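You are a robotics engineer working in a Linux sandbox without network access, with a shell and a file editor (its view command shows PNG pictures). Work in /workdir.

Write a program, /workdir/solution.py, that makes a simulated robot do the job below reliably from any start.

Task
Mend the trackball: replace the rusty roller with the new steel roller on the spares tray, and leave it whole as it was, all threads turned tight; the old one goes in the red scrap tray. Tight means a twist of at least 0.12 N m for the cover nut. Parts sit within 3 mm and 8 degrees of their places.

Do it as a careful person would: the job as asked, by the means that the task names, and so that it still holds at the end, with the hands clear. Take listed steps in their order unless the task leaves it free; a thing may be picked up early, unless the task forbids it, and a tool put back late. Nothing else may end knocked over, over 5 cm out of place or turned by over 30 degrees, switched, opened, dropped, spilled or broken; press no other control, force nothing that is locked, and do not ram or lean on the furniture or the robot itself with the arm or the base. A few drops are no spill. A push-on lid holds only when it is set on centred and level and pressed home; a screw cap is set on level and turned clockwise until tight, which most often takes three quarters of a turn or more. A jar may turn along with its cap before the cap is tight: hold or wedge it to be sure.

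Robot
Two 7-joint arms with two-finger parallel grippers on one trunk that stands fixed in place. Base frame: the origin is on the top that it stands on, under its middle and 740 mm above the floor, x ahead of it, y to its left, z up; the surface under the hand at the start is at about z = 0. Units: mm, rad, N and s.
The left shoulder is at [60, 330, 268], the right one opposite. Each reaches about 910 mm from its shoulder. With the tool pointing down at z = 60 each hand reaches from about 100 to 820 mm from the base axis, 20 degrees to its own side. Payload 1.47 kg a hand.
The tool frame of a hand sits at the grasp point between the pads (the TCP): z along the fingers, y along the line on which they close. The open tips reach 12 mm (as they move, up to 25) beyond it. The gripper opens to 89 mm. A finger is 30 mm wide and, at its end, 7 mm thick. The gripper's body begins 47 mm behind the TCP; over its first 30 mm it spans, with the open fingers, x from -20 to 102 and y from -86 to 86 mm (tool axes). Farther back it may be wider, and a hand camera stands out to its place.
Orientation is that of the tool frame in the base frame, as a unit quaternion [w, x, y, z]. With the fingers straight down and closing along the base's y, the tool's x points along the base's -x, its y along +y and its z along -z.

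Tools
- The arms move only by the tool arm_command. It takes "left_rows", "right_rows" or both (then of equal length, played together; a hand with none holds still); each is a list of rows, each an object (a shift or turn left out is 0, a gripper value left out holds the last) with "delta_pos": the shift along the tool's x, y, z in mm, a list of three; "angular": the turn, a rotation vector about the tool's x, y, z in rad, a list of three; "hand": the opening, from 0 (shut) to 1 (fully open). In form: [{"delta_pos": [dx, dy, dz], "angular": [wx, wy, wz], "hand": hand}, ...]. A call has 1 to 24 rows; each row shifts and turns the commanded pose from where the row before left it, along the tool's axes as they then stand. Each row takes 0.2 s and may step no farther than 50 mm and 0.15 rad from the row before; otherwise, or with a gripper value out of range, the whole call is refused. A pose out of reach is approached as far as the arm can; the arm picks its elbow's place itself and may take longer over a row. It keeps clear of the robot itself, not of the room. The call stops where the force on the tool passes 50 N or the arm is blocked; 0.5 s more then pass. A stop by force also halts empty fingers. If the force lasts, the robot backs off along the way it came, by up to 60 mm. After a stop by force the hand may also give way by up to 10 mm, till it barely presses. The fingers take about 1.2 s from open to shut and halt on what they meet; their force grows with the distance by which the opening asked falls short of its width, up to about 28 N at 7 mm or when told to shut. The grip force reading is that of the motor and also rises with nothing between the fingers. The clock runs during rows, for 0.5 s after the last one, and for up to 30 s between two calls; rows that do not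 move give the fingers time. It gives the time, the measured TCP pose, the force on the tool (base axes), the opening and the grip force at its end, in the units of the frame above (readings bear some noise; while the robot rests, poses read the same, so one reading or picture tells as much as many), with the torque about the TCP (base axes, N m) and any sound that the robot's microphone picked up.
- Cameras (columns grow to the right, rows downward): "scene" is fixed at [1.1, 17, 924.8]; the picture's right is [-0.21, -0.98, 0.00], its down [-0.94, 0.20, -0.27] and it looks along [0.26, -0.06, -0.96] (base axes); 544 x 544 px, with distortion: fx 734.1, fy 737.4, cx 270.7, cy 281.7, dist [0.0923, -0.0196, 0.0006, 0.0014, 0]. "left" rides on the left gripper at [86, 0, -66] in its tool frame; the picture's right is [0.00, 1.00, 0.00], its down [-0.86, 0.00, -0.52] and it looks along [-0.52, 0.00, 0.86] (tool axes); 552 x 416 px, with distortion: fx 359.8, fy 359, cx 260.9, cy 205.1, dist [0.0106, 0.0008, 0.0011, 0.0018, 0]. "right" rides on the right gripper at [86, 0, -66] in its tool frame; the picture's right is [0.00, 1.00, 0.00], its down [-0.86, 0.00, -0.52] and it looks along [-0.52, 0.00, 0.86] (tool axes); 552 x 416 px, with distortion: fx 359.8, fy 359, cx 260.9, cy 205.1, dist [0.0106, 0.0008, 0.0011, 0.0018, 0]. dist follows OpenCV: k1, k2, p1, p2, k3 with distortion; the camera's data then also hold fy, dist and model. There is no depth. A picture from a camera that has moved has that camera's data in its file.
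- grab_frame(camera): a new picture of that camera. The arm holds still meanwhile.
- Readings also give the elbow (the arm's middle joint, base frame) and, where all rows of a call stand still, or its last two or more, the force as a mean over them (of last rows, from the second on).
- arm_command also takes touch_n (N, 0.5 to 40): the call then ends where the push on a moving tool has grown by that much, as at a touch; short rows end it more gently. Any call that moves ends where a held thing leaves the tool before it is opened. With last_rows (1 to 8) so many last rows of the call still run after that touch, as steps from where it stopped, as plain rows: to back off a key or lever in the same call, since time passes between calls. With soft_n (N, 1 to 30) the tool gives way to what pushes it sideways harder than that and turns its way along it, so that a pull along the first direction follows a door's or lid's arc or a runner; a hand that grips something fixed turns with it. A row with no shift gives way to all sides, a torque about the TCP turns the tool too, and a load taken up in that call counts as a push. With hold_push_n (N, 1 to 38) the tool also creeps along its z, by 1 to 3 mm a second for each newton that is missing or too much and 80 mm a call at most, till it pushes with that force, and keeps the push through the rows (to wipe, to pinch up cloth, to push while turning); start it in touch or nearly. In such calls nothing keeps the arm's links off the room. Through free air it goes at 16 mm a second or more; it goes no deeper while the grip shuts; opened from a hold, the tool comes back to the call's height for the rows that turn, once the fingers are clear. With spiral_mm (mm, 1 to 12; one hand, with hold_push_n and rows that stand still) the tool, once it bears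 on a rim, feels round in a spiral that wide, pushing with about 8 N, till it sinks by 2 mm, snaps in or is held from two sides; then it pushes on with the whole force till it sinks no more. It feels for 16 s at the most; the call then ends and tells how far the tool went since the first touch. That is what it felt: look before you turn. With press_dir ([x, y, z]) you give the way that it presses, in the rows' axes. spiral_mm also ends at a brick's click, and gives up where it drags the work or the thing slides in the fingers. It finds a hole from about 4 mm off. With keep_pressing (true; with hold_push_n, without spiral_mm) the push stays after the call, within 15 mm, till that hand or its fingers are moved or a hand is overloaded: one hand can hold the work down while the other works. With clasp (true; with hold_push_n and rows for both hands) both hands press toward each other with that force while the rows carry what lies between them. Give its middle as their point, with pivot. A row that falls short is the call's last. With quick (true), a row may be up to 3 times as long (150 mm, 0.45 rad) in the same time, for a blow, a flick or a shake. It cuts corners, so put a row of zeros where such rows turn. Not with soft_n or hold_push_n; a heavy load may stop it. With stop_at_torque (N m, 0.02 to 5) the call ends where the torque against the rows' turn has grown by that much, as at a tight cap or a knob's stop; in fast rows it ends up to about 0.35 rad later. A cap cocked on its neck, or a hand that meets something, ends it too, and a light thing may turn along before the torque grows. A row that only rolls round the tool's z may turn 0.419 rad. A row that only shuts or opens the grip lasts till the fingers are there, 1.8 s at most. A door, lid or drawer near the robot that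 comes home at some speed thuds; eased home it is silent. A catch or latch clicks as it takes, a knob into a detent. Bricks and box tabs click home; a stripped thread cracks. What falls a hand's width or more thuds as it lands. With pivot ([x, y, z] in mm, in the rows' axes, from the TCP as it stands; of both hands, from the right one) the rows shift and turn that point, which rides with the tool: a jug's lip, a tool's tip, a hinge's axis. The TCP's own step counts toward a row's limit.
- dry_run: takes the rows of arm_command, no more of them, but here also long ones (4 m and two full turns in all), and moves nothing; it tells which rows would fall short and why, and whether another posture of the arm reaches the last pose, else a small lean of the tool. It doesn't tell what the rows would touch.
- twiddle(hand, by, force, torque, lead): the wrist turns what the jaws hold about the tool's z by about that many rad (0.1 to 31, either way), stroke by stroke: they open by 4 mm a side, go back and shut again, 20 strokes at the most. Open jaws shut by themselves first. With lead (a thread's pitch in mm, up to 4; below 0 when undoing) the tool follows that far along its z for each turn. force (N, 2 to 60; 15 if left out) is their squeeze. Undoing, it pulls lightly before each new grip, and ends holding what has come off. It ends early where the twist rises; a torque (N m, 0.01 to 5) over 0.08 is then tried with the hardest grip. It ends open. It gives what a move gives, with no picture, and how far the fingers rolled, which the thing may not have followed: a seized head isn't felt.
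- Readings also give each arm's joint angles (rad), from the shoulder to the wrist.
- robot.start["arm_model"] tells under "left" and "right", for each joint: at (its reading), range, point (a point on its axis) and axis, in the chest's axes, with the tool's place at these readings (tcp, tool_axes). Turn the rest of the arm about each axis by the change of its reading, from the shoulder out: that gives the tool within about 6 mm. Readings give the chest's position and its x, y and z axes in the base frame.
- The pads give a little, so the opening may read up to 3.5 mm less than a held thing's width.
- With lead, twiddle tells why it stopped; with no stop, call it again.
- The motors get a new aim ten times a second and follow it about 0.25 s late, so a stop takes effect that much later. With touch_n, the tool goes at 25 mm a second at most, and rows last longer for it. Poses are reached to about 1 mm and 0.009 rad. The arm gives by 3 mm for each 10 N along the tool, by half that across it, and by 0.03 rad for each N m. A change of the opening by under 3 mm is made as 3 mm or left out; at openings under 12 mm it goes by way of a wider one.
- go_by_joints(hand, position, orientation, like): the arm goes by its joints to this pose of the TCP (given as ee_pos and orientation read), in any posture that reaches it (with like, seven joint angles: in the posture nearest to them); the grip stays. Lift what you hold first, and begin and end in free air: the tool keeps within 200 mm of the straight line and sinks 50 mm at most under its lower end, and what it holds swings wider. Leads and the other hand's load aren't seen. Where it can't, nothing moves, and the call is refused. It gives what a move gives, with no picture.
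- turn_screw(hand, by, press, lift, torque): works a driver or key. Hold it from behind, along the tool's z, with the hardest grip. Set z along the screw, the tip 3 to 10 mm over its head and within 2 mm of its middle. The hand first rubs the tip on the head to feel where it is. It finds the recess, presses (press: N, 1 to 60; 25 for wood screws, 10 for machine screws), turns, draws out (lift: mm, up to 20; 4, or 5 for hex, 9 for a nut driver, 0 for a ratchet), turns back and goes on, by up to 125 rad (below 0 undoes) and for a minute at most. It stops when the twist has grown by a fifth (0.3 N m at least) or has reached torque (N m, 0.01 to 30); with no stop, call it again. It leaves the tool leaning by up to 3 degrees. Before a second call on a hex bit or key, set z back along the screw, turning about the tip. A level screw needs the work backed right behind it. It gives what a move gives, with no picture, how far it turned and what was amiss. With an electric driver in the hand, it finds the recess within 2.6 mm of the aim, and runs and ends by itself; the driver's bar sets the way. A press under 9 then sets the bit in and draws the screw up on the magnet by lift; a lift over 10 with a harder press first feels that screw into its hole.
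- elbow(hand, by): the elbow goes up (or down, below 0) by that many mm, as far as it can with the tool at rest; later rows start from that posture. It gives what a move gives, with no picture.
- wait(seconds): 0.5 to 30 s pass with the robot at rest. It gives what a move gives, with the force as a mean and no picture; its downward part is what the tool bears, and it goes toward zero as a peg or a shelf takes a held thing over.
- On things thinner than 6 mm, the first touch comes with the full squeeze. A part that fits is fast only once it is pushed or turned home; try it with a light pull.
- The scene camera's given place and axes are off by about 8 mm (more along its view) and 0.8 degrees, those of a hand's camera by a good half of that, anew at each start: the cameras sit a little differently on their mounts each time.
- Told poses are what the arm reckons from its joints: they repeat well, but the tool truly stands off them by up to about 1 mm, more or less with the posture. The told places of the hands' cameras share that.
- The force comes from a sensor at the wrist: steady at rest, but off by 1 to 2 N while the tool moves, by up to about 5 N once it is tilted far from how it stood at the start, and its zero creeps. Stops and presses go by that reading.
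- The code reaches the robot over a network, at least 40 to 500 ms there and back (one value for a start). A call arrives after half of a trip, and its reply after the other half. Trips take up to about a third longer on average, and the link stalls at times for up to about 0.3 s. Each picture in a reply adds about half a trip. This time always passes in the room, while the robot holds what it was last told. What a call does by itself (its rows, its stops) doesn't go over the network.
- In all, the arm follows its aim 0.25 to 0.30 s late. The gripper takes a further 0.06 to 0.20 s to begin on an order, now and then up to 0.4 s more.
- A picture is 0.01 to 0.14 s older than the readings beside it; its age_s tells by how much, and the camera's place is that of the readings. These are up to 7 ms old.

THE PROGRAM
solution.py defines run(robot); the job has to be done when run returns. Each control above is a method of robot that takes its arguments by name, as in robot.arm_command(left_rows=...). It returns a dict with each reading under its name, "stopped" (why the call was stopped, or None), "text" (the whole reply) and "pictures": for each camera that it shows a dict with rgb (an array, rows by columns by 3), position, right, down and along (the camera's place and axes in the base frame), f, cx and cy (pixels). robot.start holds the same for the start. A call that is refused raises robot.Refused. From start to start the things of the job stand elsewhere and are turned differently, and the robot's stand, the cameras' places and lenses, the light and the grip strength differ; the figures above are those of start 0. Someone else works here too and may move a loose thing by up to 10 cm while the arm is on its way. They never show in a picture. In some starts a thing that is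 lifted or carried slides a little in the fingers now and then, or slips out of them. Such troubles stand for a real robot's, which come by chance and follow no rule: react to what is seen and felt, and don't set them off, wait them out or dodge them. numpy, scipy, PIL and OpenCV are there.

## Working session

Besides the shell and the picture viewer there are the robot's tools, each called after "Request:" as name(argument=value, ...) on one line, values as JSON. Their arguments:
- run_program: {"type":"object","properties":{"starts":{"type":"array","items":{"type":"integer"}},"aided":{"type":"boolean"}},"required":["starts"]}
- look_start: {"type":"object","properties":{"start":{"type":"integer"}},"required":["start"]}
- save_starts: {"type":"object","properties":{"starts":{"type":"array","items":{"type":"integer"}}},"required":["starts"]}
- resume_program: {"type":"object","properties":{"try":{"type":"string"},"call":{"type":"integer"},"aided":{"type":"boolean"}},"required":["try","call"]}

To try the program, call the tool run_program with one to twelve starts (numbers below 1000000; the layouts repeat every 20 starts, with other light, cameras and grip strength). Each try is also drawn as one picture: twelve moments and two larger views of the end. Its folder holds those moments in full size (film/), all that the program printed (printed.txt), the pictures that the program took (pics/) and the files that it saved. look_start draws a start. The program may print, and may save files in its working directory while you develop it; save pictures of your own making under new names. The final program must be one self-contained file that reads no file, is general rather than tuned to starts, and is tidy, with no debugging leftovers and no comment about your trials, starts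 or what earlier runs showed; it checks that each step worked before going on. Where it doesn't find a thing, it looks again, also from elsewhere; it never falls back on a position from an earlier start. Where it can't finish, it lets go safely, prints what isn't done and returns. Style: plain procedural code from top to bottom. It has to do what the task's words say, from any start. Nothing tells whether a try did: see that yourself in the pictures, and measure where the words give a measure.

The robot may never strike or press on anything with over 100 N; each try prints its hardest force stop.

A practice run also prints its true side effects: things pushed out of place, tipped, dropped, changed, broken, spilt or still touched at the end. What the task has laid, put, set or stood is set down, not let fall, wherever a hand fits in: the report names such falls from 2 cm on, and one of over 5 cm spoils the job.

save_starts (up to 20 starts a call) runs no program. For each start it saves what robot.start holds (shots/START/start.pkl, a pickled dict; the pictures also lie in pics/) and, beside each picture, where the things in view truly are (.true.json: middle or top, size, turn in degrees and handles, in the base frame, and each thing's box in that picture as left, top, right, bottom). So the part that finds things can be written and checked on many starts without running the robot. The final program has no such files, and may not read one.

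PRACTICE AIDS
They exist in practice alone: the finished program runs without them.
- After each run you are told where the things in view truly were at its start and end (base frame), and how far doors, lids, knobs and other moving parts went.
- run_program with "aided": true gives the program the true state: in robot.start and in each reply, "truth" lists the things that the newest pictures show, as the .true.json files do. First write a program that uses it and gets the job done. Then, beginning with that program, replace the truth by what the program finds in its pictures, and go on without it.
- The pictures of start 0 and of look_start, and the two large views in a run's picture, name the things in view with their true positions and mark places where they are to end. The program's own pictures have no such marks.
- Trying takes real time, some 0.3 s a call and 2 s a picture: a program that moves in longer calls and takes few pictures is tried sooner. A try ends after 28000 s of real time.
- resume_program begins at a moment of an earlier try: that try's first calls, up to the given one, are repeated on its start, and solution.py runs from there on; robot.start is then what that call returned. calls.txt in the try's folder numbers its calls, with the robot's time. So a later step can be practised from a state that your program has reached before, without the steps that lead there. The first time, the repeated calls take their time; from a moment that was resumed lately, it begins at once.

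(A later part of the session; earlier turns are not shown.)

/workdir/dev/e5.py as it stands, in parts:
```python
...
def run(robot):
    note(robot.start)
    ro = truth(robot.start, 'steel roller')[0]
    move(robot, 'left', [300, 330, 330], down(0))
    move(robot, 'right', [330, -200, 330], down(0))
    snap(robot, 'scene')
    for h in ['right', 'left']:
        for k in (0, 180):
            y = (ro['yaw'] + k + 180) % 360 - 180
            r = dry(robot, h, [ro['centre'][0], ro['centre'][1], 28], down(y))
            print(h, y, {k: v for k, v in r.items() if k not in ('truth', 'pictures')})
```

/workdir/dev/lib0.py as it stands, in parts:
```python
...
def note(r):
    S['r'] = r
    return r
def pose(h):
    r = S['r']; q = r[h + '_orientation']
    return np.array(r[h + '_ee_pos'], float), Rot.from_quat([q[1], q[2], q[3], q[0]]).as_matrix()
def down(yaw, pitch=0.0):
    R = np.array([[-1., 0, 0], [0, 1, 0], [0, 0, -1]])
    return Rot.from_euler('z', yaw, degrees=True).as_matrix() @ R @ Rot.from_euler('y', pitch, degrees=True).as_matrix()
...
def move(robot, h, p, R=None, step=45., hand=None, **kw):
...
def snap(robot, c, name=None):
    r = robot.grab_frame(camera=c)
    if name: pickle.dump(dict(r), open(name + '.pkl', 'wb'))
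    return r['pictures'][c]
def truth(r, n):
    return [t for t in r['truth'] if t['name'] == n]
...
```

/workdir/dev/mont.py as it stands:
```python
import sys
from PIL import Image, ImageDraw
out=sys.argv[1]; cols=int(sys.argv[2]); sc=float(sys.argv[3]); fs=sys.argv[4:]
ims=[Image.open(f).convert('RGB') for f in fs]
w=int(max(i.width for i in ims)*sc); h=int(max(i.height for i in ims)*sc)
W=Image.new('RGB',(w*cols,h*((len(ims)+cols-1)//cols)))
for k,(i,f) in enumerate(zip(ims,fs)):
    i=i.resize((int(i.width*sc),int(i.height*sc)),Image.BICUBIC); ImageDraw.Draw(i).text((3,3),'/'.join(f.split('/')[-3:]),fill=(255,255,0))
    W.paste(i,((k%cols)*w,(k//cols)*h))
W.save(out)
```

Request:
run_program(starts=[0,13,15,3], aided=true)

```text
start 0: the program ran to its end; ended at 2 s after 7 calls; force stops 0; side effects: pressed on wallx+ with the arm or base; picture: runs/007_start0/film.png
truly, at the start (base frame, mm): trackball case middle [248.0, -97.0, 22.0], turned -106.0 degrees; steel roller middle [100.0, -177.0, 8.0], turned 139.0 degrees; ball middle [248.0, -97.0, 41.0], turned -106.0 degrees; trackball cover middle [248.0, -97.0, 46.0], turned -106.0 degrees; cover nut middle [266.0, -32.0, 44.0], turned -106.0 degrees; cover nut middle [230.0, -163.0, 44.0], turned -106.0 degrees; red scrap tray top [323.0, 87.0, 4.0], turned 86.0 degrees; scrap tray middle [323.0, 87.0, 12.0], turned -94.0 degrees; leaflet middle [506.0, -133.0, 133.0], turned -84.0 degrees; spares tray middle [224.0, -320.0, 8.0], turned -84.0 degrees
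truly, at the end (base frame, mm): trackball case middle [248.0, -97.0, 22.0], turned -106.0 degrees; steel roller middle [100.0, -177.0, 8.0], turned 139.0 degrees; ball middle [248.0, -97.0, 41.0], turned -106.0 degrees; trackball cover middle [248.0, -97.0, 46.0], turned -106.0 degrees; cover nut middle [266.0, -32.0, 44.0], turned -106.0 degrees; cover nut middle [230.0, -163.0, 44.0], turned -106.0 degrees; red scrap tray top [323.0, 87.0, 4.0], turned 86.0 degrees; scrap tray middle [323.0, 87.0, 12.0], turned -94.0 degrees; leaflet middle [506.0, -133.0, 133.0], turned -84.0 degrees; spares tray middle [224.0, -320.0, 8.0], turned -84.0 degrees
move left [300 330 330] -> [357.  152.7 300.3] rot err [ 0.03  -0.022 -0.014] F [1.0, -2.6, 0.1] gap 89.0 0.1 t 1.2 stopped in row 3 (left hand): the arm was blocked (forearm on something outside); the commanded pose is now the measured one []
move right [ 330 -200  330] -> [ 330.4 -199.7  330.3] rot err [0.002 0.002 0.002] F [-0.1, 0.0, -0.1] gap 89.0 0.0 t 2.0 None []
right 139.0 {'stopped': None, 'text': 'right hand would fall short: row 2 (row 2: joint 2, 7 at its end (1 is at the shoulder); short by 133.0 mm and 0.0 rad; another posture of the arm reaches the last pose)', 'right hand would fall short': 'row 2 (row 2: joint 2, 7 at its end (1 is at the shoulder); short by 133.0 mm and 0.0 rad; another posture of the arm reaches the last pose)'}
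right -41.0 {'stopped': None, 'text': 'right hand would fall short: row 2 (row 2: joint 2, 4 at its end (1 is at the shoulder); short by 43.0 mm and 0.0 rad; another posture of the arm reaches the last pose)', 'right hand would fall short': 'row 2 (row 2: joint 2, 4 at its end (1 is at the shoulder); short by 43.0 mm and 0.0 rad; another posture of the arm reaches the last pose)'}
left 139.0 {'stopped': None, 'text': 'every row is in reach', 'every row is in reach': ''}
left -41.0 {'stopped': None, 'text': 'every row is in reach', 'every row is in reach': ''}

start 13: the program ran to its end; ended at 4 s after 7 calls; force stops 0; side effects: none; picture: runs/007_start13/film.png
truly, at the start (base frame, mm): trackball case middle [213.0, -139.0, 22.0], turned -71.0 degrees; steel roller middle [53.0, -205.0, 8.0], turned -135.0 degrees; ball middle [213.0, -139.0, 41.0], turned -71.0 degrees; trackball cover middle [213.0, -139.0, 46.0], turned -71.0 degrees; cover nut middle [191.0, -75.0, 44.0], turned -71.0 degrees; cover nut middle [235.0, -204.0, 44.0], turned -71.0 degrees; red scrap tray top [259.0, 112.0, 4.0], turned 95.0 degrees; leaflet middle [456.0, -132.0, 133.0], turned -93.0 degrees; scrap tray middle [259.0, 112.0, 12.0], turned -85.0 degrees; spares tray middle [192.0, -361.0, 8.0], turned -89.0 degrees
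truly, at the end (base frame, mm): trackball case middle [213.0, -139.0, 22.0], turned -71.0 degrees; steel roller middle [53.0, -205.0, 8.0], turned -135.0 degrees; ball middle [213.0, -139.0, 41.0], turned -71.0 degrees; trackball cover middle [213.0, -139.0, 46.0], turned -71.0 degrees; cover nut middle [191.0, -75.0, 44.0], turned -71.0 degrees; cover nut middle [235.0, -204.0, 44.0], turned -71.0 degrees; red scrap tray top [259.0, 112.0, 4.0], turned 95.0 degrees; leaflet middle [456.0, -132.0, 133.0], turned -93.0 degrees; scrap tray middle [259.0, 112.0, 12.0], turned -85.0 degrees; spares tray middle [192.0, -361.0, 8.0], turned -89.0 degrees
move left [300 330 330] -> [345.8 181.  309.4] rot err [0.    0.002 0.002] F [0.2, 0.0, 0.2] gap 88.7 0.1 t 2.4 stopped in row 5 (left hand): the arm was blocked; the commanded pose is now the measured one []
move right [ 330 -200  330] -> [ 330.4 -199.1  330. ] rot err [-0.004  0.    -0.002] F [-0.5, 0.1, 0.2] gap 88.7 0.0 t 4.1 None []
right -135.0 {'stopped': None, 'text': "right hand would fall short: row 1, 2 (row 1: the arm would meet the robot's body; short by 193.0 mm and 1.518 rad; another posture of the arm reaches the last pose)", 'right hand would fall short': "row 1, 2 (row 1: the arm would meet the robot's body; short by 193.0 mm and 1.518 rad; another posture of the arm reaches the last pose)"}
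right 45.0 {'stopped': None, 'text': "right hand would fall short: row 1, 2 (row 1: the arm would meet the robot's body; short by 96.0 mm and 0.262 rad; no clear posture reaches the last pose from here; it does with the tool turned by [-0.192, -0.192, 0.0] rad about the base axes)", 'right hand would fall short': "row 1, 2 (row 1: the arm would meet the robot's body; short by 96.0 mm and 0.262 rad; no clear posture reaches the last pose from here; it does with the tool turned by [-0.192, -0.192, 0.0] rad about the base axes)"}
left -135.0 {'stopped': None, 'text': 'left hand would fall short: row 1, 2 (row 1: the arm would meet the other arm; short by 162.0 mm and 0.768 rad; no clear posture reaches the last pose from here; it does with the tool turned by [-0.524, 0.0, 0.0] rad about the base axes)', 'left hand would fall short': 'row 1, 2 (row 1: the arm would meet the other arm; short by 162.0 mm and 0.768 rad; no clear posture reaches the last pose from here; it does with the tool turned by [-0.524, 0.0, 0.0] rad about the base axes)'}
left 45.0 {'stopped': None, 'text': 'left hand would fall short: row 1, 2 (row 1: the arm would meet the other arm; short by 160.0 mm and 0.244 rad; no clear posture reaches the last pose from here; it does with the tool turned by [-0.367, 0.367, 0.0] rad about the base axes)', 'left hand would fall short': 'row 1, 2 (row 1: the arm would meet the other arm; short by 160.0 mm and 0.244 rad; no clear posture reaches the last pose from here; it does with the tool turned by [-0.367, 0.367, 0.0] rad about the base axes)'}

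start 15: the program ran to its end; ended at 8 s after 7 calls; force stops 0; side effects: none; picture: runs/007_start15/film.png
truly, at the start (base frame, mm): trackball case middle [212.0, -104.0, 22.0], turned -137.0 degrees; steel roller middle [57.0, -187.0, 8.0], turned -54.0 degrees; ball middle [212.0, -104.0, 41.0], turned -137.0 degrees; trackball cover middle [212.0, -104.0, 46.0], turned -137.0 degrees; cover nut middle [261.0, -58.0, 44.0], turned -137.0 degrees; cover nut middle [162.0, -151.0, 44.0], turned -137.0 degrees; red scrap tray top [346.0, 125.0, 4.0], turned 90.0 degrees; leaflet middle [537.0, -119.0, 133.0], turned -92.0 degrees; scrap tray middle [346.0, 125.0, 12.0], turned -90.0 degrees; spares tray middle [303.0, -367.0, 8.0], turned -80.0 degrees
truly, at the end (base frame, mm): trackball case middle [212.0, -104.0, 22.0], turned -137.0 degrees; steel roller middle [57.0, -187.0, 8.0], turned -54.0 degrees; ball middle [212.0, -104.0, 41.0], turned -137.0 degrees; trackball cover middle [212.0, -104.0, 46.0], turned -137.0 degrees; cover nut middle [261.0, -58.0, 44.0], turned -137.0 degrees; cover nut middle [162.0, -151.0, 44.0], turned -137.0 degrees; red scrap tray top [346.0, 125.0, 4.0], turned 90.0 degrees; leaflet middle [537.0, -119.0, 133.0], turned -92.0 degrees; scrap tray middle [346.0, 125.0, 12.0], turned -90.0 degrees; spares tray middle [303.0, -367.0, 8.0], turned -80.0 degrees
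move left [300 330 330] -> [325.2 302.9 321.2] rot err [0.    0.006 0.   ] F [0.1, -0.1, 0.2] gap 88.8 0.0 t 3.2 stopped in row 8 (left hand): the arm was blocked (forearm on something outside); the commanded pose is now the measured one []
move right [ 330 -200  330] -> [ 330.1 -199.7  330.2] rot err [0.    0.002 0.004] F [-0.1, -0.1, -0.1] gap 88.8 0.0 t 5.1 None []
right -54.0 {'stopped': None, 'text': 'right hand would fall short: row 2 (row 2: joint 2, 4 at its end (1 is at the shoulder); short by 67.0 mm and 0.0 rad; another posture of the arm reaches the last pose)', 'right hand would fall short': 'row 2 (row 2: joint 2, 4 at its end (1 is at the shoulder); short by 67.0 mm and 0.0 rad; another posture of the arm reaches the last pose)'}
right 126.0 {'stopped': None, 'text': "right hand would fall short: row 2 (row 2: the arm would meet the robot's body; short by 185.0 mm and 0.0 rad; another posture of the arm reaches the last pose)", 'right hand would fall short': "row 2 (row 2: the arm would meet the robot's body; short by 185.0 mm and 0.0 rad; another posture of the arm reaches the last pose)"}
left -54.0 {'stopped': None, 'text': 'every row is in reach', 'every row is in reach': ''}
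left 126.0 {'stopped': None, 'text': 'left hand would fall short: row 2 (row 2: the arm would meet the other arm; short by 191.0 mm and 0.0 rad; another posture of the arm reaches the last pose)', 'left hand would fall short': 'row 2 (row 2: the arm would meet the other arm; short by 191.0 mm and 0.0 rad; another posture of the arm reaches the last pose)'}

start 3: the program ran to its end; ended at 6 s after 7 calls; force stops 0; side effects: none; picture: runs/007_start3/film.png
truly, at the start (base frame, mm): trackball case middle [285.0, -74.0, 22.0], turned -78.0 degrees; steel roller middle [116.0, -243.0, 8.0], turned -18.0 degrees; ball middle [285.0, -74.0, 41.0], turned -78.0 degrees; trackball cover middle [285.0, -74.0, 46.0], turned -78.0 degrees; cover nut middle [271.0, -7.0, 44.0], turned -78.0 degrees; cover nut middle [299.0, -141.0, 44.0], turned -78.0 degrees; red scrap tray top [312.0, 167.0, 4.0], turned 86.0 degrees; leaflet middle [514.0, -33.0, 133.0], turned -91.0 degrees; spares tray middle [253.0, -307.0, 8.0], turned -70.0 degrees; scrap tray middle [312.0, 167.0, 12.0], turned -94.0 degrees
truly, at the end (base frame, mm): trackball case middle [285.0, -74.0, 22.0], turned -78.0 degrees; steel roller middle [116.0, -243.0, 8.0], turned -18.0 degrees; ball middle [285.0, -74.0, 41.0], turned -78.0 degrees; trackball cover middle [285.0, -74.0, 46.0], turned -78.0 degrees; cover nut middle [271.0, -7.0, 44.0], turned -78.0 degrees; cover nut middle [299.0, -141.0, 44.0], turned -78.0 degrees; red scrap tray top [312.0, 167.0, 4.0], turned 86.0 degrees; scrap tray middle [312.0, 167.0, 12.0], turned -94.0 degrees; leaflet middle [514.0, -33.0, 133.0], turned -91.0 degrees; spares tray middle [253.0, -307.0, 8.0], turned -70.0 degrees
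move left [300 330 330] -> [328.3 248.7 337.6] rot err [-0.002  0.     0.   ] F [0.1, 0.0, 0.0] gap 88.9 0.1 t 2.6 stopped in row 6 (left hand): the arm was blocked; the commanded pose is now the measured one []
move right [ 330 -200  330] -> [ 330.2 -200.3  330.1] rot err [0.    0.006 0.002] F [0.0, 0.2, 0.1] gap 88.9 0.1 t 4.0 None []
right -18.0 {'stopped': None, 'text': "right hand would fall short: row 1, 2 (row 1: the arm would meet the robot's body; short by 49.0 mm and 0.07 rad; no clear posture reaches the last pose from here)", 'right hand would fall short': "row 1, 2 (row 1: the arm would meet the robot's body; short by 49.0 mm and 0.07 rad; no clear posture reaches the last pose from here)"}
right 162.0 {'stopped': None, 'text': "right hand would fall short: row 1, 2 (row 1: the arm would meet the robot's body; short by 58.0 mm and 0.681 rad; no clear posture reaches the last pose from here)", 'right hand would fall short': "row 1, 2 (row 1: the arm would meet the robot's body; short by 58.0 mm and 0.681 rad; no clear posture reaches the last pose from here)"}
left -18.0 {'stopped': None, 'text': 'left hand would fall short: row 1, 2 (row 1: the arm would meet the other arm; short by 51.0 mm and 0.035 rad; no clear posture reaches the last pose from here)', 'left hand would fall short': 'row 1, 2 (row 1: the arm would meet the other arm; short by 51.0 mm and 0.035 rad; no clear posture reaches the last pose from here)'}
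left 162.0 {'stopped': None, 'text': 'left hand would fall short: row 1, 2 (row 1: the arm would meet the other arm; short by 52.0 mm and 0.279 rad; no clear posture reaches the last pose from here)', 'left hand would fall short': 'row 1, 2 (row 1: the arm would meet the other arm; short by 52.0 mm and 0.279 rad; no clear posture reaches the last pose from here)'}
```

```bash
cd /workdir; ls -dt runs/* | head -4; ls -l --time-style=full-iso runs/*/printed.txt | tail -4; cat $(ls -dt runs/*_start13 | head -1)/printed.txt
```

```text
runs/007_start15
runs/007_start13
runs/007_start3
runs/007_start0
-rw-r--r-- 1 agent agent  1325 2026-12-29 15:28:04.250216844 +0000 runs/007_start0/printed.txt
-rw-r--r-- 1 agent agent  2298 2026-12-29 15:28:05.421834944 +0000 runs/007_start13/printed.txt
-rw-r--r-- 1 agent agent  1573 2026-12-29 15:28:07.548812278 +0000 runs/007_start15/printed.txt
-rw-r--r-- 1 agent agent  1823 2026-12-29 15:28:05.196423588 +0000 runs/007_start3/printed.txt
move left [300 330 330] -> [345.8 181.  309.4] rot err [0.    0.002 0.002] F [0.2, 0.0, 0.2] gap 88.7 0.1 t 2.4 stopped in row 5 (left hand): the arm was blocked; the commanded pose is now the measured one []
move right [ 330 -200  330] -> [ 330.4 -199.1  330. ] rot err [-0.004  0.    -0.002] F [-0.5, 0.1, 0.2] gap 88.7 0.0 t 4.1 None []
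right -135.0 {'stopped': None, 'text': "right hand would fall short: row 1, 2 (row 1: the arm would meet the robot's body; short by 193.0 mm and 1.518 rad; another posture of the arm reaches the last pose)", 'right hand would fall short': "row 1, 2 (row 1: the arm would meet the robot's body; short by 193.0 mm and 1.518 rad; another posture of the arm reaches the last pose)"}
right 45.0 {'stopped': None, 'text': "right hand would fall short: row 1, 2 (row 1: the arm would meet the robot's body; short by 96.0 mm and 0.262 rad; no clear posture reaches the last pose from here; it does with the tool turned by [-0.192, -0.192, 0.0] rad about the base axes)", 'right hand would fall short': "row 1, 2 (row 1: the arm would meet the robot's body; short by 96.0 mm and 0.262 rad; no clear posture reaches the last pose from here; it does with the tool turned by [-0.192, -0.192, 0.0] rad about the base axes)"}
left -135.0 {'stopped': None, 'text': 'left hand would fall short: row 1, 2 (row 1: the arm would meet the other arm; short by 162.0 mm and 0.768 rad; no clear posture reaches the last pose from here; it does with the tool turned by [-0.524, 0.0, 0.0] rad about the base axes)', 'left hand would fall short': 'row 1, 2 (row 1: the arm would meet the other arm; short by 162.0 mm and 0.768 rad; no clear posture reaches the last pose from here; it does with the tool turned by [-0.524, 0.0, 0.0] rad about the base axes)'}
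left 45.0 {'stopped': None, 'text': 'left hand would fall short: row 1, 2 (row 1: the arm would meet the other arm; short by 160.0 mm and 0.244 rad; no clear posture reaches the last pose from here; it does with the tool turned by [-0.367, 0.367, 0.0] rad about the base axes)', 'left hand would fall short': 'row 1, 2 (row 1: the arm would meet the other arm; short by 160.0 mm and 0.244 rad; no clear posture reaches the last pose from here; it does with the tool turned by [-0.367, 0.367, 0.0] rad about the base axes)'}
```

```bash
cd /workdir; python dev/mont.py pics/m.png 4 0.9 runs/007_start0/pics/*scene.png runs/007_start13/pics/*scene.png runs/007_start15/pics/*scene.png runs/007_start3/pics/*scene.png; ls runs/007_start0/film
cat > dev/ortho.py <<'EOF'
import numpy as np, cv2, pickle
def project(c, P):
    d = P - c['position']
    z = d @ c['along']; x = d @ c['right'] / z; y = d @ c['down'] / z
    k1, k2, p1, p2, k3 = c['dist']; r2 = x*x + y*y
    g = 1 + k1*r2 + k2*r2*r2 + k3*r2**3
    u = c['f'] * (x*g + 2*p1*x*y + p2*(r2 + 2*x*x)) + c['cx']
    v = c['fy'] * (y*g + p1*(r2 + 2*y*y) + 2*p2*x*y) + c['cy']
    bad = (z <= 0) | (r2 > 1.5)
    return np.where(bad, -9, u), np.where(bad, -9, v)
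def ortho(c, z=0, x0=-200, x1=800, y0=-800, y1=800, s=3):
    X, Y = np.meshgrid(np.arange(x1, x0, -s), np.arange(y1, y0, -s), indexing='ij')
    u, v = project(c, np.stack([X, Y, np.full(X.shape, z)], -1).astype(float))
    return cv2.remap(c['rgb'], u.astype('f4'), v.astype('f4'), cv2.INTER_LINEAR)
if __name__ == '__main__':
    ims = []
    for s in range(20):
        d = pickle.load(open(f'shots/{s}/start.pkl', 'rb'))
        im = ortho(d['pictures']['scene'], s=4)
        for k in ('left', 'right'):
            o = ortho(d['pictures'][k], s=4); m = (im.sum(2) == 0); im[m] = o[m]
        im = np.ascontiguousarray(im)
        for y in range(-800, 801, 100): cv2.line(im, ((800-y)//4, 0), ((800-y)//4, 8 if y % 500 else 250), (255, 255, 0), 1)
        for x in range(-200, 801, 100): cv2.line(im, (0, (800-x)//4), (8 if x % 500 else 400, (800-x)//4), (255, 255, 0), 1)
        cv2.putText(im, str(s), (20, 240), 0, 0.7, (255, 0, 255), 2)
        ims.append(im)
    W = np.vstack([np.hstack(ims[i:i+4]) for i in range(0, 20, 4)])
    cv2.imwrite('pics/ortho.png', W[..., ::-1])
EOF
python dev/ortho.py
```

```text
00_0s.png
01_0s.png
02_0s.png
03_2s.png
04_2s.png
05_2s.png
06_2s.png
07_2s.png
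08_2s.png
09_2s.png
10_2s.png
11_2s.png
```

View /workdir/pics/m.png

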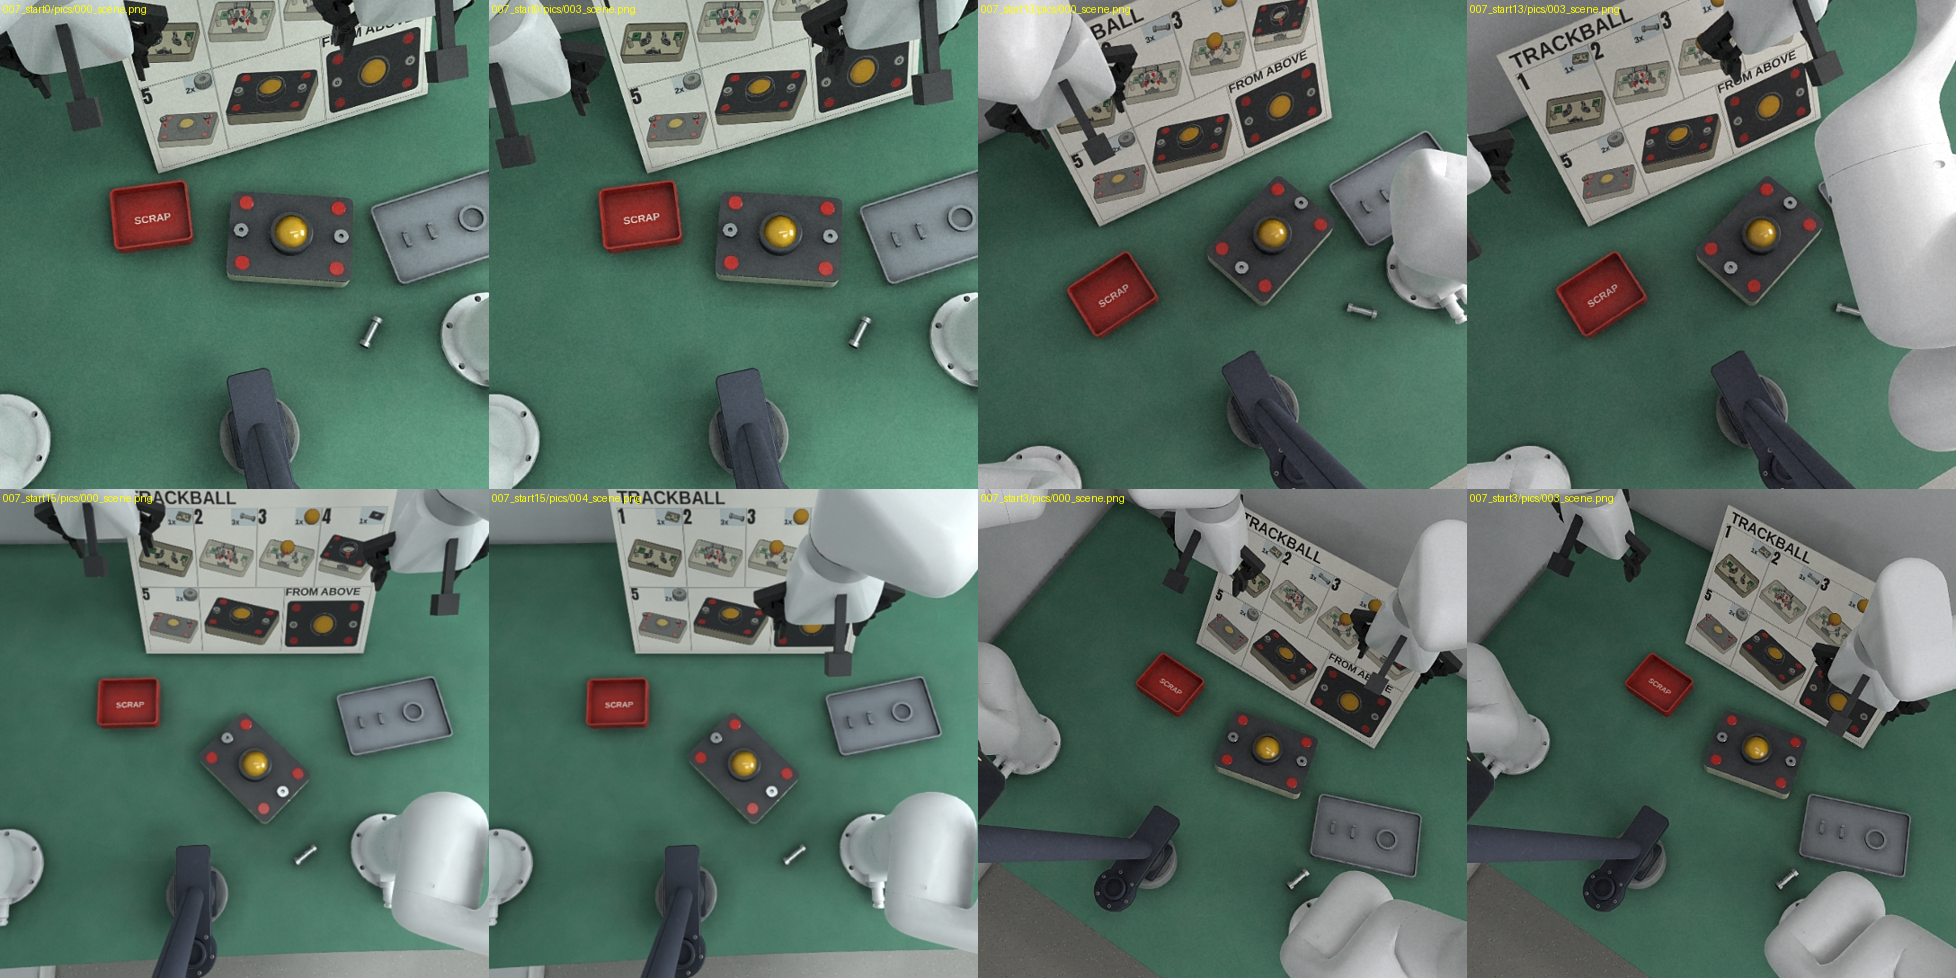

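View /workdir/pics/ortho.png

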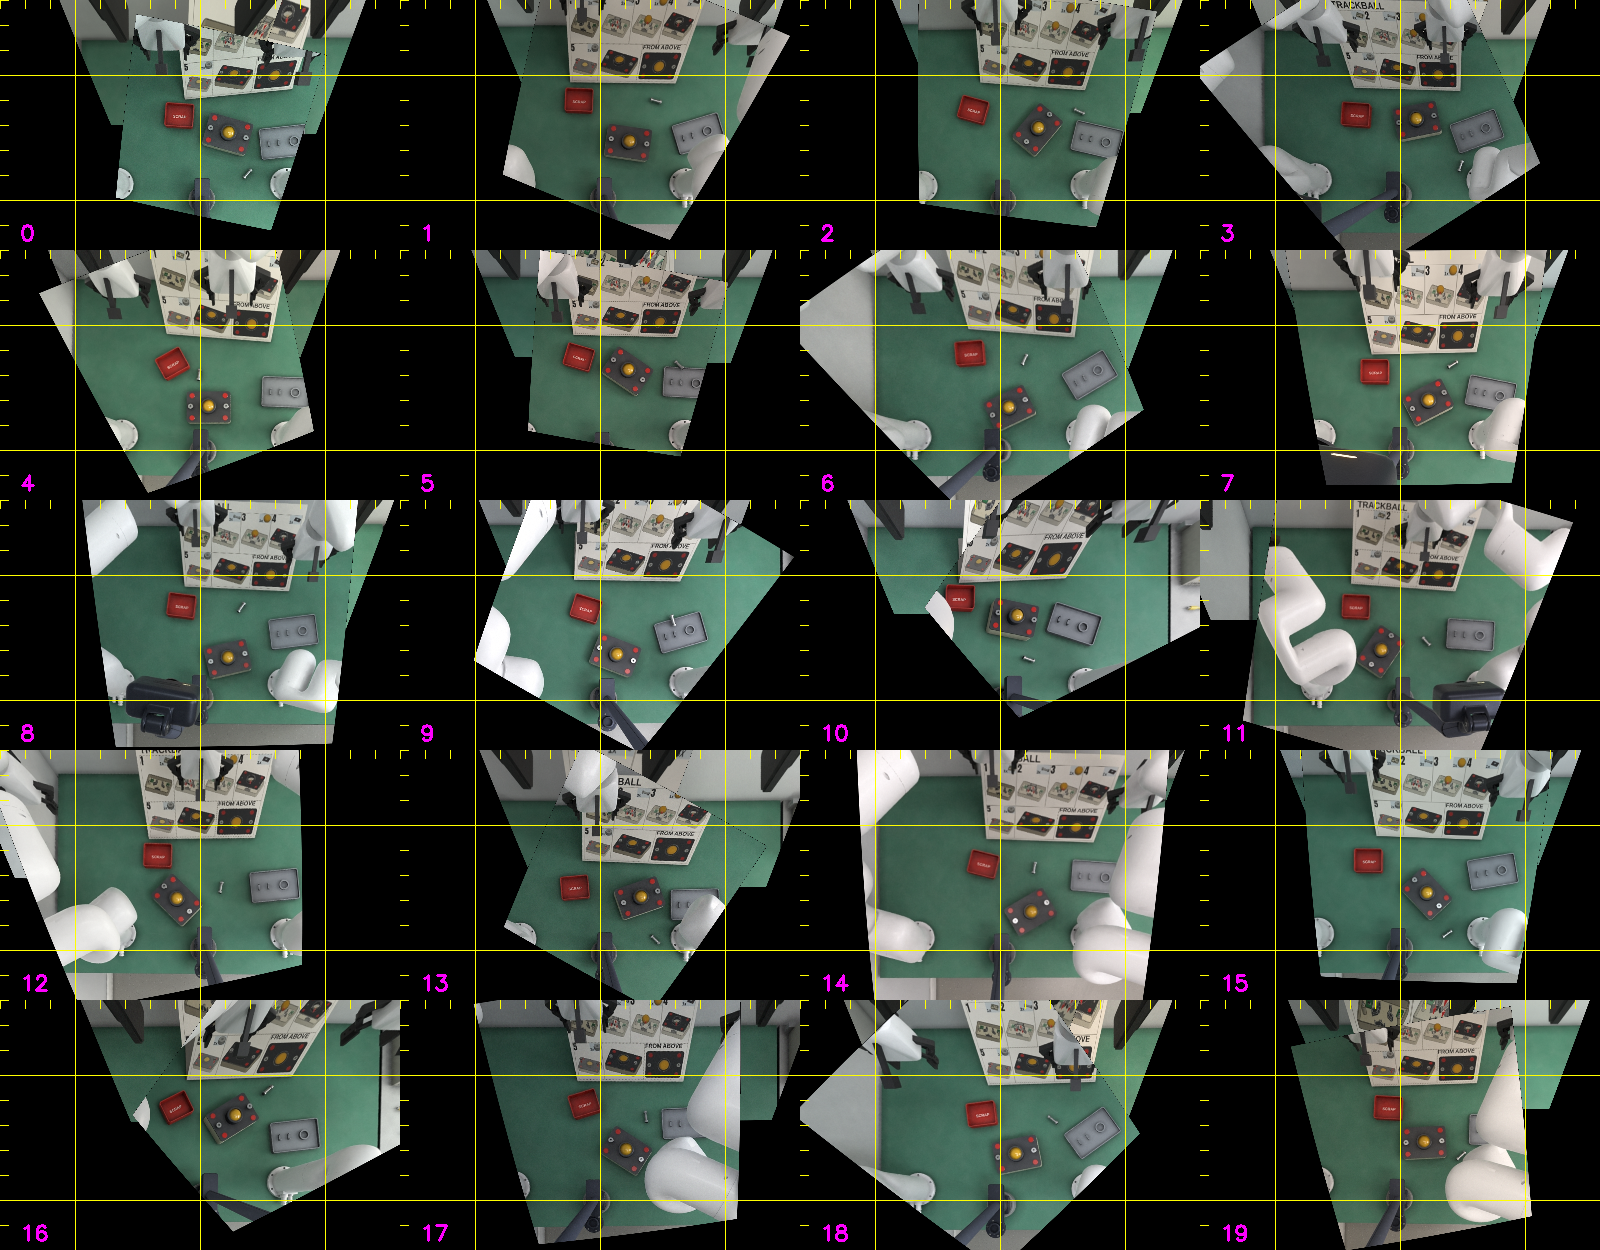

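```bash
cd /workdir; cat > dev/kin0.py <<'EOF'
ARMS = {}
def load_arms(start):
    origin = np.array(start['chest position'], float); axes = np.array(start['chest axes'], float)
    for side, m in start['arm_model'].items():
        axis = np.array(m['axis']) @ axes
        ARMS[side] = dict(at=np.array(m['at']), range=np.array(m['range']), point=np.array(m['point']) @ axes + origin,
            axis=axis / np.linalg.norm(axis, axis=1)[:, None], tcp=np.array(m['tcp']) @ axes + origin,
            tool=Rot.from_matrix((np.array(m['tool_axes']) @ axes).T).as_matrix())
def forward(side, q):
    m = ARMS[side]; q = np.atleast_2d(q)
    R = np.tile(np.eye(3), (len(q), 1, 1)); t = np.zeros((len(q), 3)); pts = []; axs = []
    for j in range(7):
        pts.append(R @ m['point'][j] + t); axs.append(R @ m['axis'][j])
        R = R @ Rot.from_rotvec(np.outer(q[:, j] - m['at'][j], m['axis'][j])).as_matrix()
        t = pts[-1] - R @ m['point'][j]
    return R @ m['tcp'] + t, R @ m['tool'], np.stack(pts, 1), np.stack(axs, 1)
def inverse(side, p, R, q, n=40):
    lo, hi = ARMS[side]['range'].T
    q = np.array(q, float)
    for _ in range(n):
        tp, tR, pts, axs = forward(side, q)
        e = np.hstack([(p - tp) / 200, Rot.from_matrix(R @ tR.transpose(0, 2, 1)).as_rotvec()])
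        J = np.concatenate([np.cross(axs, tp[:, None] - pts) / 200, axs], 2)
        dq = (J @ np.linalg.solve(J.transpose(0, 2, 1) @ J + 1e-3 * np.eye(6), e[..., None]))[..., 0]
        q = np.clip(q + dq / np.maximum(1, np.abs(dq).max(1) / 0.5)[:, None], lo, hi)
    return q, np.abs(e).max(1) < 2e-3
EOF
cat > dev/t1.py <<'EOF'
exec(open('dev/lib0.py').read()); exec(open('dev/kin0.py').read())
np.set_printoptions(precision=2, suppress=True, linewidth=200)
for s in range(20):
    d = pickle.load(open(f'shots/{s}/start.pkl', 'rb')); load_arms(d)
    print(s, np.array(d['left_joint angles']), d['left_elbow'], np.array(d['right_joint angles']), d['right_elbow'])
for side in ('left', 'right'):
    for q in ([0,0,0,0,0,0,0], [0,0,0,1.57,0,1.57,0], [0,-0.4,0,1.8,0,1.74,-3.0]):
        p, R, pts, axs = forward(side, q); print(side, q, p, R[0].T.round(1).tolist(), pts[0,[3,4,6]].round().tolist(), axs[0].round(1).tolist())
EOF
python dev/t1.py
```

```text
0 [ 0.76 -0.28 -0.12  2.09 -0.03  1.33 -2.48] [41.0, 357.0, 564.1] [ 1.04 -0.65 -0.41  2.19 -0.24  1.55 -2.43] [9.1, -460.0, 530.8]
1 [ 0.17  0.21  0.36  1.67 -0.08  1.28 -2.59] [164.0, 293.0, 543.9] [-1.03 -0.61  0.78  2.29  0.43  1.33  2.69] [22.2, -194.1, 530.1]
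2 [ 0.51  0.14  0.19  1.64 -0.03  1.36 -2.44] [136.1, 275.7, 551.0] [ 1.19 -0.71 -0.89  2.19 -0.54  1.47 -2.64] [36.2, -499.8, 511.1]
3 [ 0.76 -0.3  -0.11  1.98 -0.03  1.45 -2.49] [38.0, 359.1, 563.0] [ 1.41 -0.56 -0.84  2.15 -0.41  1.41 -2.41] [78.9, -460.8, 535.1]
4 [ 0.44 -0.29 -0.06  2.22 -0.02  1.21 -2.75] [30.0, 347.9, 564.1] [ 1.07 -0.34 -0.38  2.01 -0.13  1.45 -2.41] [52.0, -385.0, 560.1]
5 [ 0.49 -0.09  0.03  2.01  0.    1.22 -2.63] [82.0, 315.9, 564.9] [ 1.33 -0.79 -0.99  2.26 -0.64  1.43 -2.52] [57.9, -523.0, 495.1]
6 [ 0.51 -0.12 -0.02  2.1  -0.    1.16 -2.65] [75.0, 322.1, 565.1] [ 1.31 -0.72 -0.73  2.14 -0.46  1.59 -2.43] [52.0, -497.7, 514.0]
7 [ 0.71 -0.14  0.01  1.87  0.    1.4  -2.42] [69.0, 322.1, 564.8] [ 1.26 -0.79 -0.75  2.31 -0.51  1.49 -2.42] [38.0, -513.9, 500.9]
8 [ 0.6   0.18  0.12  1.54 -0.02  1.43 -2.42] [141.1, 267.0, 547.1] [ 1.18 -0.93 -0.72  2.23 -0.57  1.68 -2.52] [12.1, -540.0, 474.0]
9 [ 0.15  0.06  0.33  1.89 -0.02  1.2  -2.65] [125.0, 303.0, 557.0] [ 1.35 -0.5  -0.79  2.13 -0.35  1.39 -2.46] [72.8, -443.0, 542.9]
10 [ 0.81 -0.32 -0.38  2.2  -0.13  1.24 -2.65] [42.0, 377.1, 561.0] [ 1.4  -0.38 -0.87  2.19 -0.31  1.22 -2.47] [85.8, -414.0, 551.9]
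11 [-0.99 -0.42  0.46  2.09  0.18  1.44  2.55] [36.9, 252.0, 554.0] [ 0.46  0.09  0.2   1.75 -0.02  1.29 -2.48] [126.0, -286.0, 555.0]
12 [-0.7  -0.5   0.2   2.24  0.1   1.4   2.6 ] [-5.9, 261.0, 550.1] [ 0.59  0.21  0.16  1.64 -0.04  1.29 -2.39] [150.1, -260.1, 543.1]
13 [ 0.56 -0.12  0.15  2.    0.02  1.26 -2.43] [67.8, 314.9, 565.1] [-0.79 -0.73  0.35  2.27  0.23  1.57  2.62] [-38.9, -204.9, 518.9]
14 [ 0.27  0.31  0.42  1.42 -0.13  1.44 -2.45] [183.9, 273.2, 531.8] [-1.07 -0.51  0.82  2.27  0.39  1.26  2.69] [40.9, -212.9, 541.2]
15 [ 0.16  0.09  0.34  1.84 -0.03  1.22 -2.63] [130.9, 300.9, 555.9] [ 1.26 -0.81 -0.92  2.23 -0.61  1.5  -2.56] [42.1, -524.2, 493.0]
16 [ 0.64 -0.12  0.09  2.01  0.01  1.25 -2.42] [71.0, 316.0, 565.0] [ 1.24 -0.89 -0.69  2.25 -0.52  1.64 -2.43] [26.0, -531.0, 485.2]
17 [ 0.56  0.19  0.18  1.56 -0.04  1.39 -2.4 ] [145.8, 265.1, 546.0] [-0.95 -0.51  0.51  2.13  0.24  1.47  2.62] [21.9, -231.9, 546.2]
18 [ 0.69 -0.38 -0.1   2.08 -0.04  1.44 -2.54] [15.9, 373.0, 559.1] [ 1.25 -0.8  -0.73  2.27 -0.5   1.53 -2.43] [34.8, -515.0, 500.0]
19 [ 0.48  0.04  0.12  1.91 -0.01  1.19 -2.53] [113.0, 294.1, 558.8] [-1.07 -0.49  0.8   2.14  0.35  1.37  2.73] [42.1, -217.9, 543.2]
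left [0, 0, 0, 0, 0, 0, 0] [[ -41.23  329.94 1150.19]] [[-1.0, -0.0, -0.0], [0.0, -1.0, 0.0], [-0.0, 0.0, 1.0]] [[112.0, 330.0, 561.0], [35.0, 330.0, 903.0], [-41.0, 330.0, 1000.0]] [[0.0, 0.0, -1.0], [-0.0, 1.0, 0.0], [0.0, -0.0, -1.0], [-0.0, 1.0, -0.0], [0.0, -0.0, -1.0], [-0.0, 1.0, -0.0], [0.0, -0.0, -1.0]]
left [0, 0, 0, 1.57, 0, 1.57, 0] [[531.09 330.11 392.1 ]] [[1.0, 0.0, 0.0], [0.0, -1.0, 0.0], [0.0, -0.0, -1.0]] [[112.0, 330.0, 561.0], [455.0, 330.0, 639.0], [531.0, 330.0, 542.0]] [[0.0, 0.0, -1.0], [-0.0, 1.0, 0.0], [0.0, -0.0, -1.0], [-0.0, 1.0, -0.0], [-1.0, -0.0, -0.0], [-0.0, 1.0, -0.0], [-0.0, 0.0, 1.0]]
left [0, -0.4, 0, 1.8, 0, 1.74, -3.0] [[394.75 330.14 446.22]] [[-1.0, -0.1, -0.0], [-0.1, 1.0, -0.0], [0.0, -0.0, -1.0]] [[-6.0, 330.0, 558.0], [318.0, 330.0, 693.0], [395.0, 330.0, 596.0]] [[0.0, 0.0, -1.0], [-0.0, 1.0, 0.0], [0.4, 0.0, -0.9], [-0.0, 1.0, -0.0], [-1.0, -0.0, -0.2], [-0.0, 1.0, -0.0], [-0.0, 0.0, 1.0]]
right [0, 0, 0, 0, 0, 0, 0] [[ -41.   -329.94 1150.26]] [[-1.0, -0.0, 0.0], [0.0, -1.0, -0.0], [0.0, -0.0, 1.0]] [[112.0, -330.0, 561.0], [35.0, -330.0, 903.0], [-41.0, -330.0, 1000.0]] [[0.0, 0.0, 1.0], [-0.0, 1.0, 0.0], [-0.0, 0.0, 1.0], [-0.0, 1.0, -0.0], [-0.0, -0.0, 1.0], [-0.0, 1.0, -0.0], [0.0, -0.0, 1.0]]
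right [0, 0, 0, 1.57, 0, 1.57, 0] [[ 531.3  -329.64  392.09]] [[1.0, 0.0, 0.0], [0.0, -1.0, 0.0], [0.0, -0.0, -1.0]] [[112.0, -330.0, 561.0], [455.0, -330.0, 639.0], [531.0, -330.0, 542.0]] [[0.0, 0.0, 1.0], [-0.0, 1.0, 0.0], [-0.0, 0.0, 1.0], [-0.0, 1.0, -0.0], [1.0, 0.0, 0.0], [-0.0, 1.0, 0.0], [0.0, -0.0, -1.0]]
right [0, -0.4, 0, 1.8, 0, 1.74, -3.0] [[ 394.94 -329.86  446.21]] [[-1.0, 0.1, -0.0], [0.1, 1.0, 0.0], [0.0, -0.0, -1.0]] [[-6.0, -330.0, 558.0], [319.0, -330.0, 693.0], [395.0, -330.0, 596.0]] [[0.0, 0.0, 1.0], [-0.0, 1.0, 0.0], [-0.4, -0.0, 0.9], [-0.0, 1.0, -0.0], [1.0, 0.0, 0.2], [-0.0, 1.0, -0.0], [0.0, -0.0, -1.0]]
```

```bash
cd /workdir; cat >> dev/kin0.py <<'EOF'
def quat(R):
    x, y, z, w = Rot.from_matrix(R).as_quat(); return [w, x, y, z]
def cam_to(deg, pitch=0.0):
    return down(deg + 180, pitch)
def by_joints(robot, h, q):
    p, R, _, _ = forward(h, q)
    r = note(robot.go_by_joints(hand=h, position=p[0].tolist(), orientation=quat(R[0]), like=list(map(float, q))))
    print('by_joints', h, np.round(q, 2), '->', r[h + '_joint angles'], r[h + '_ee_pos'], r[h + '_elbow'], r['time_s'], r['stopped'])
    return r
def brief(r, h='right'):
    print('     q', r[h + '_joint angles'], 'elbow', r[h + '_elbow'], 'turn', r.get(h + " joints allow a turn about the tool's z of"))
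EOF
cat > dev/e6.py <<'EOF'
def run(robot):
    note(robot.start); load_arms(robot.start)
    ql = robot.start['left_joint angles']
    by_joints(robot, 'left', [0, -0.5, 0, 1.8, 0, 1.84, np.sign(ql[6]) * 2.5])
    h = 'right'
    by_joints(robot, h, [0.7, -0.4, 0, 2.2, 0, 1.34, 0])
    snap(robot, 'scene'); snap(robot, h)
    for n in truth(robot.start, 'cover nut'):
        c = np.array(n['centre']); head = np.degrees(np.arctan2(c[1] + 330, c[0] - 60))
        if np.hypot(c[0], c[1]) < 260: head = min(head, 45)
        brief(move(robot, h, [c[0], c[1], 150], cam_to(head), hand=0.33))
        brief(move(robot, h, [c[0], c[1], 80], cam_to(head)))
        p, R = pose(h)
        r = robot.dry_run(right_rows=[dict(delta_pos=[0, 0, 14])] + [dict(angular=[0, 0, 0.15])] * 22); print('  +', r['text'])
        r = robot.dry_run(right_rows=[dict(delta_pos=[0, 0, 14])] + [dict(angular=[0, 0, -0.15])] * 22); print('  -', r['text'])
        brief(move(robot, h, [c[0], c[1], 150], cam_to(head)))
EOF
cat dev/lib0.py dev/kin0.py dev/e6.py > solution.py
```

```text
(no output)
```

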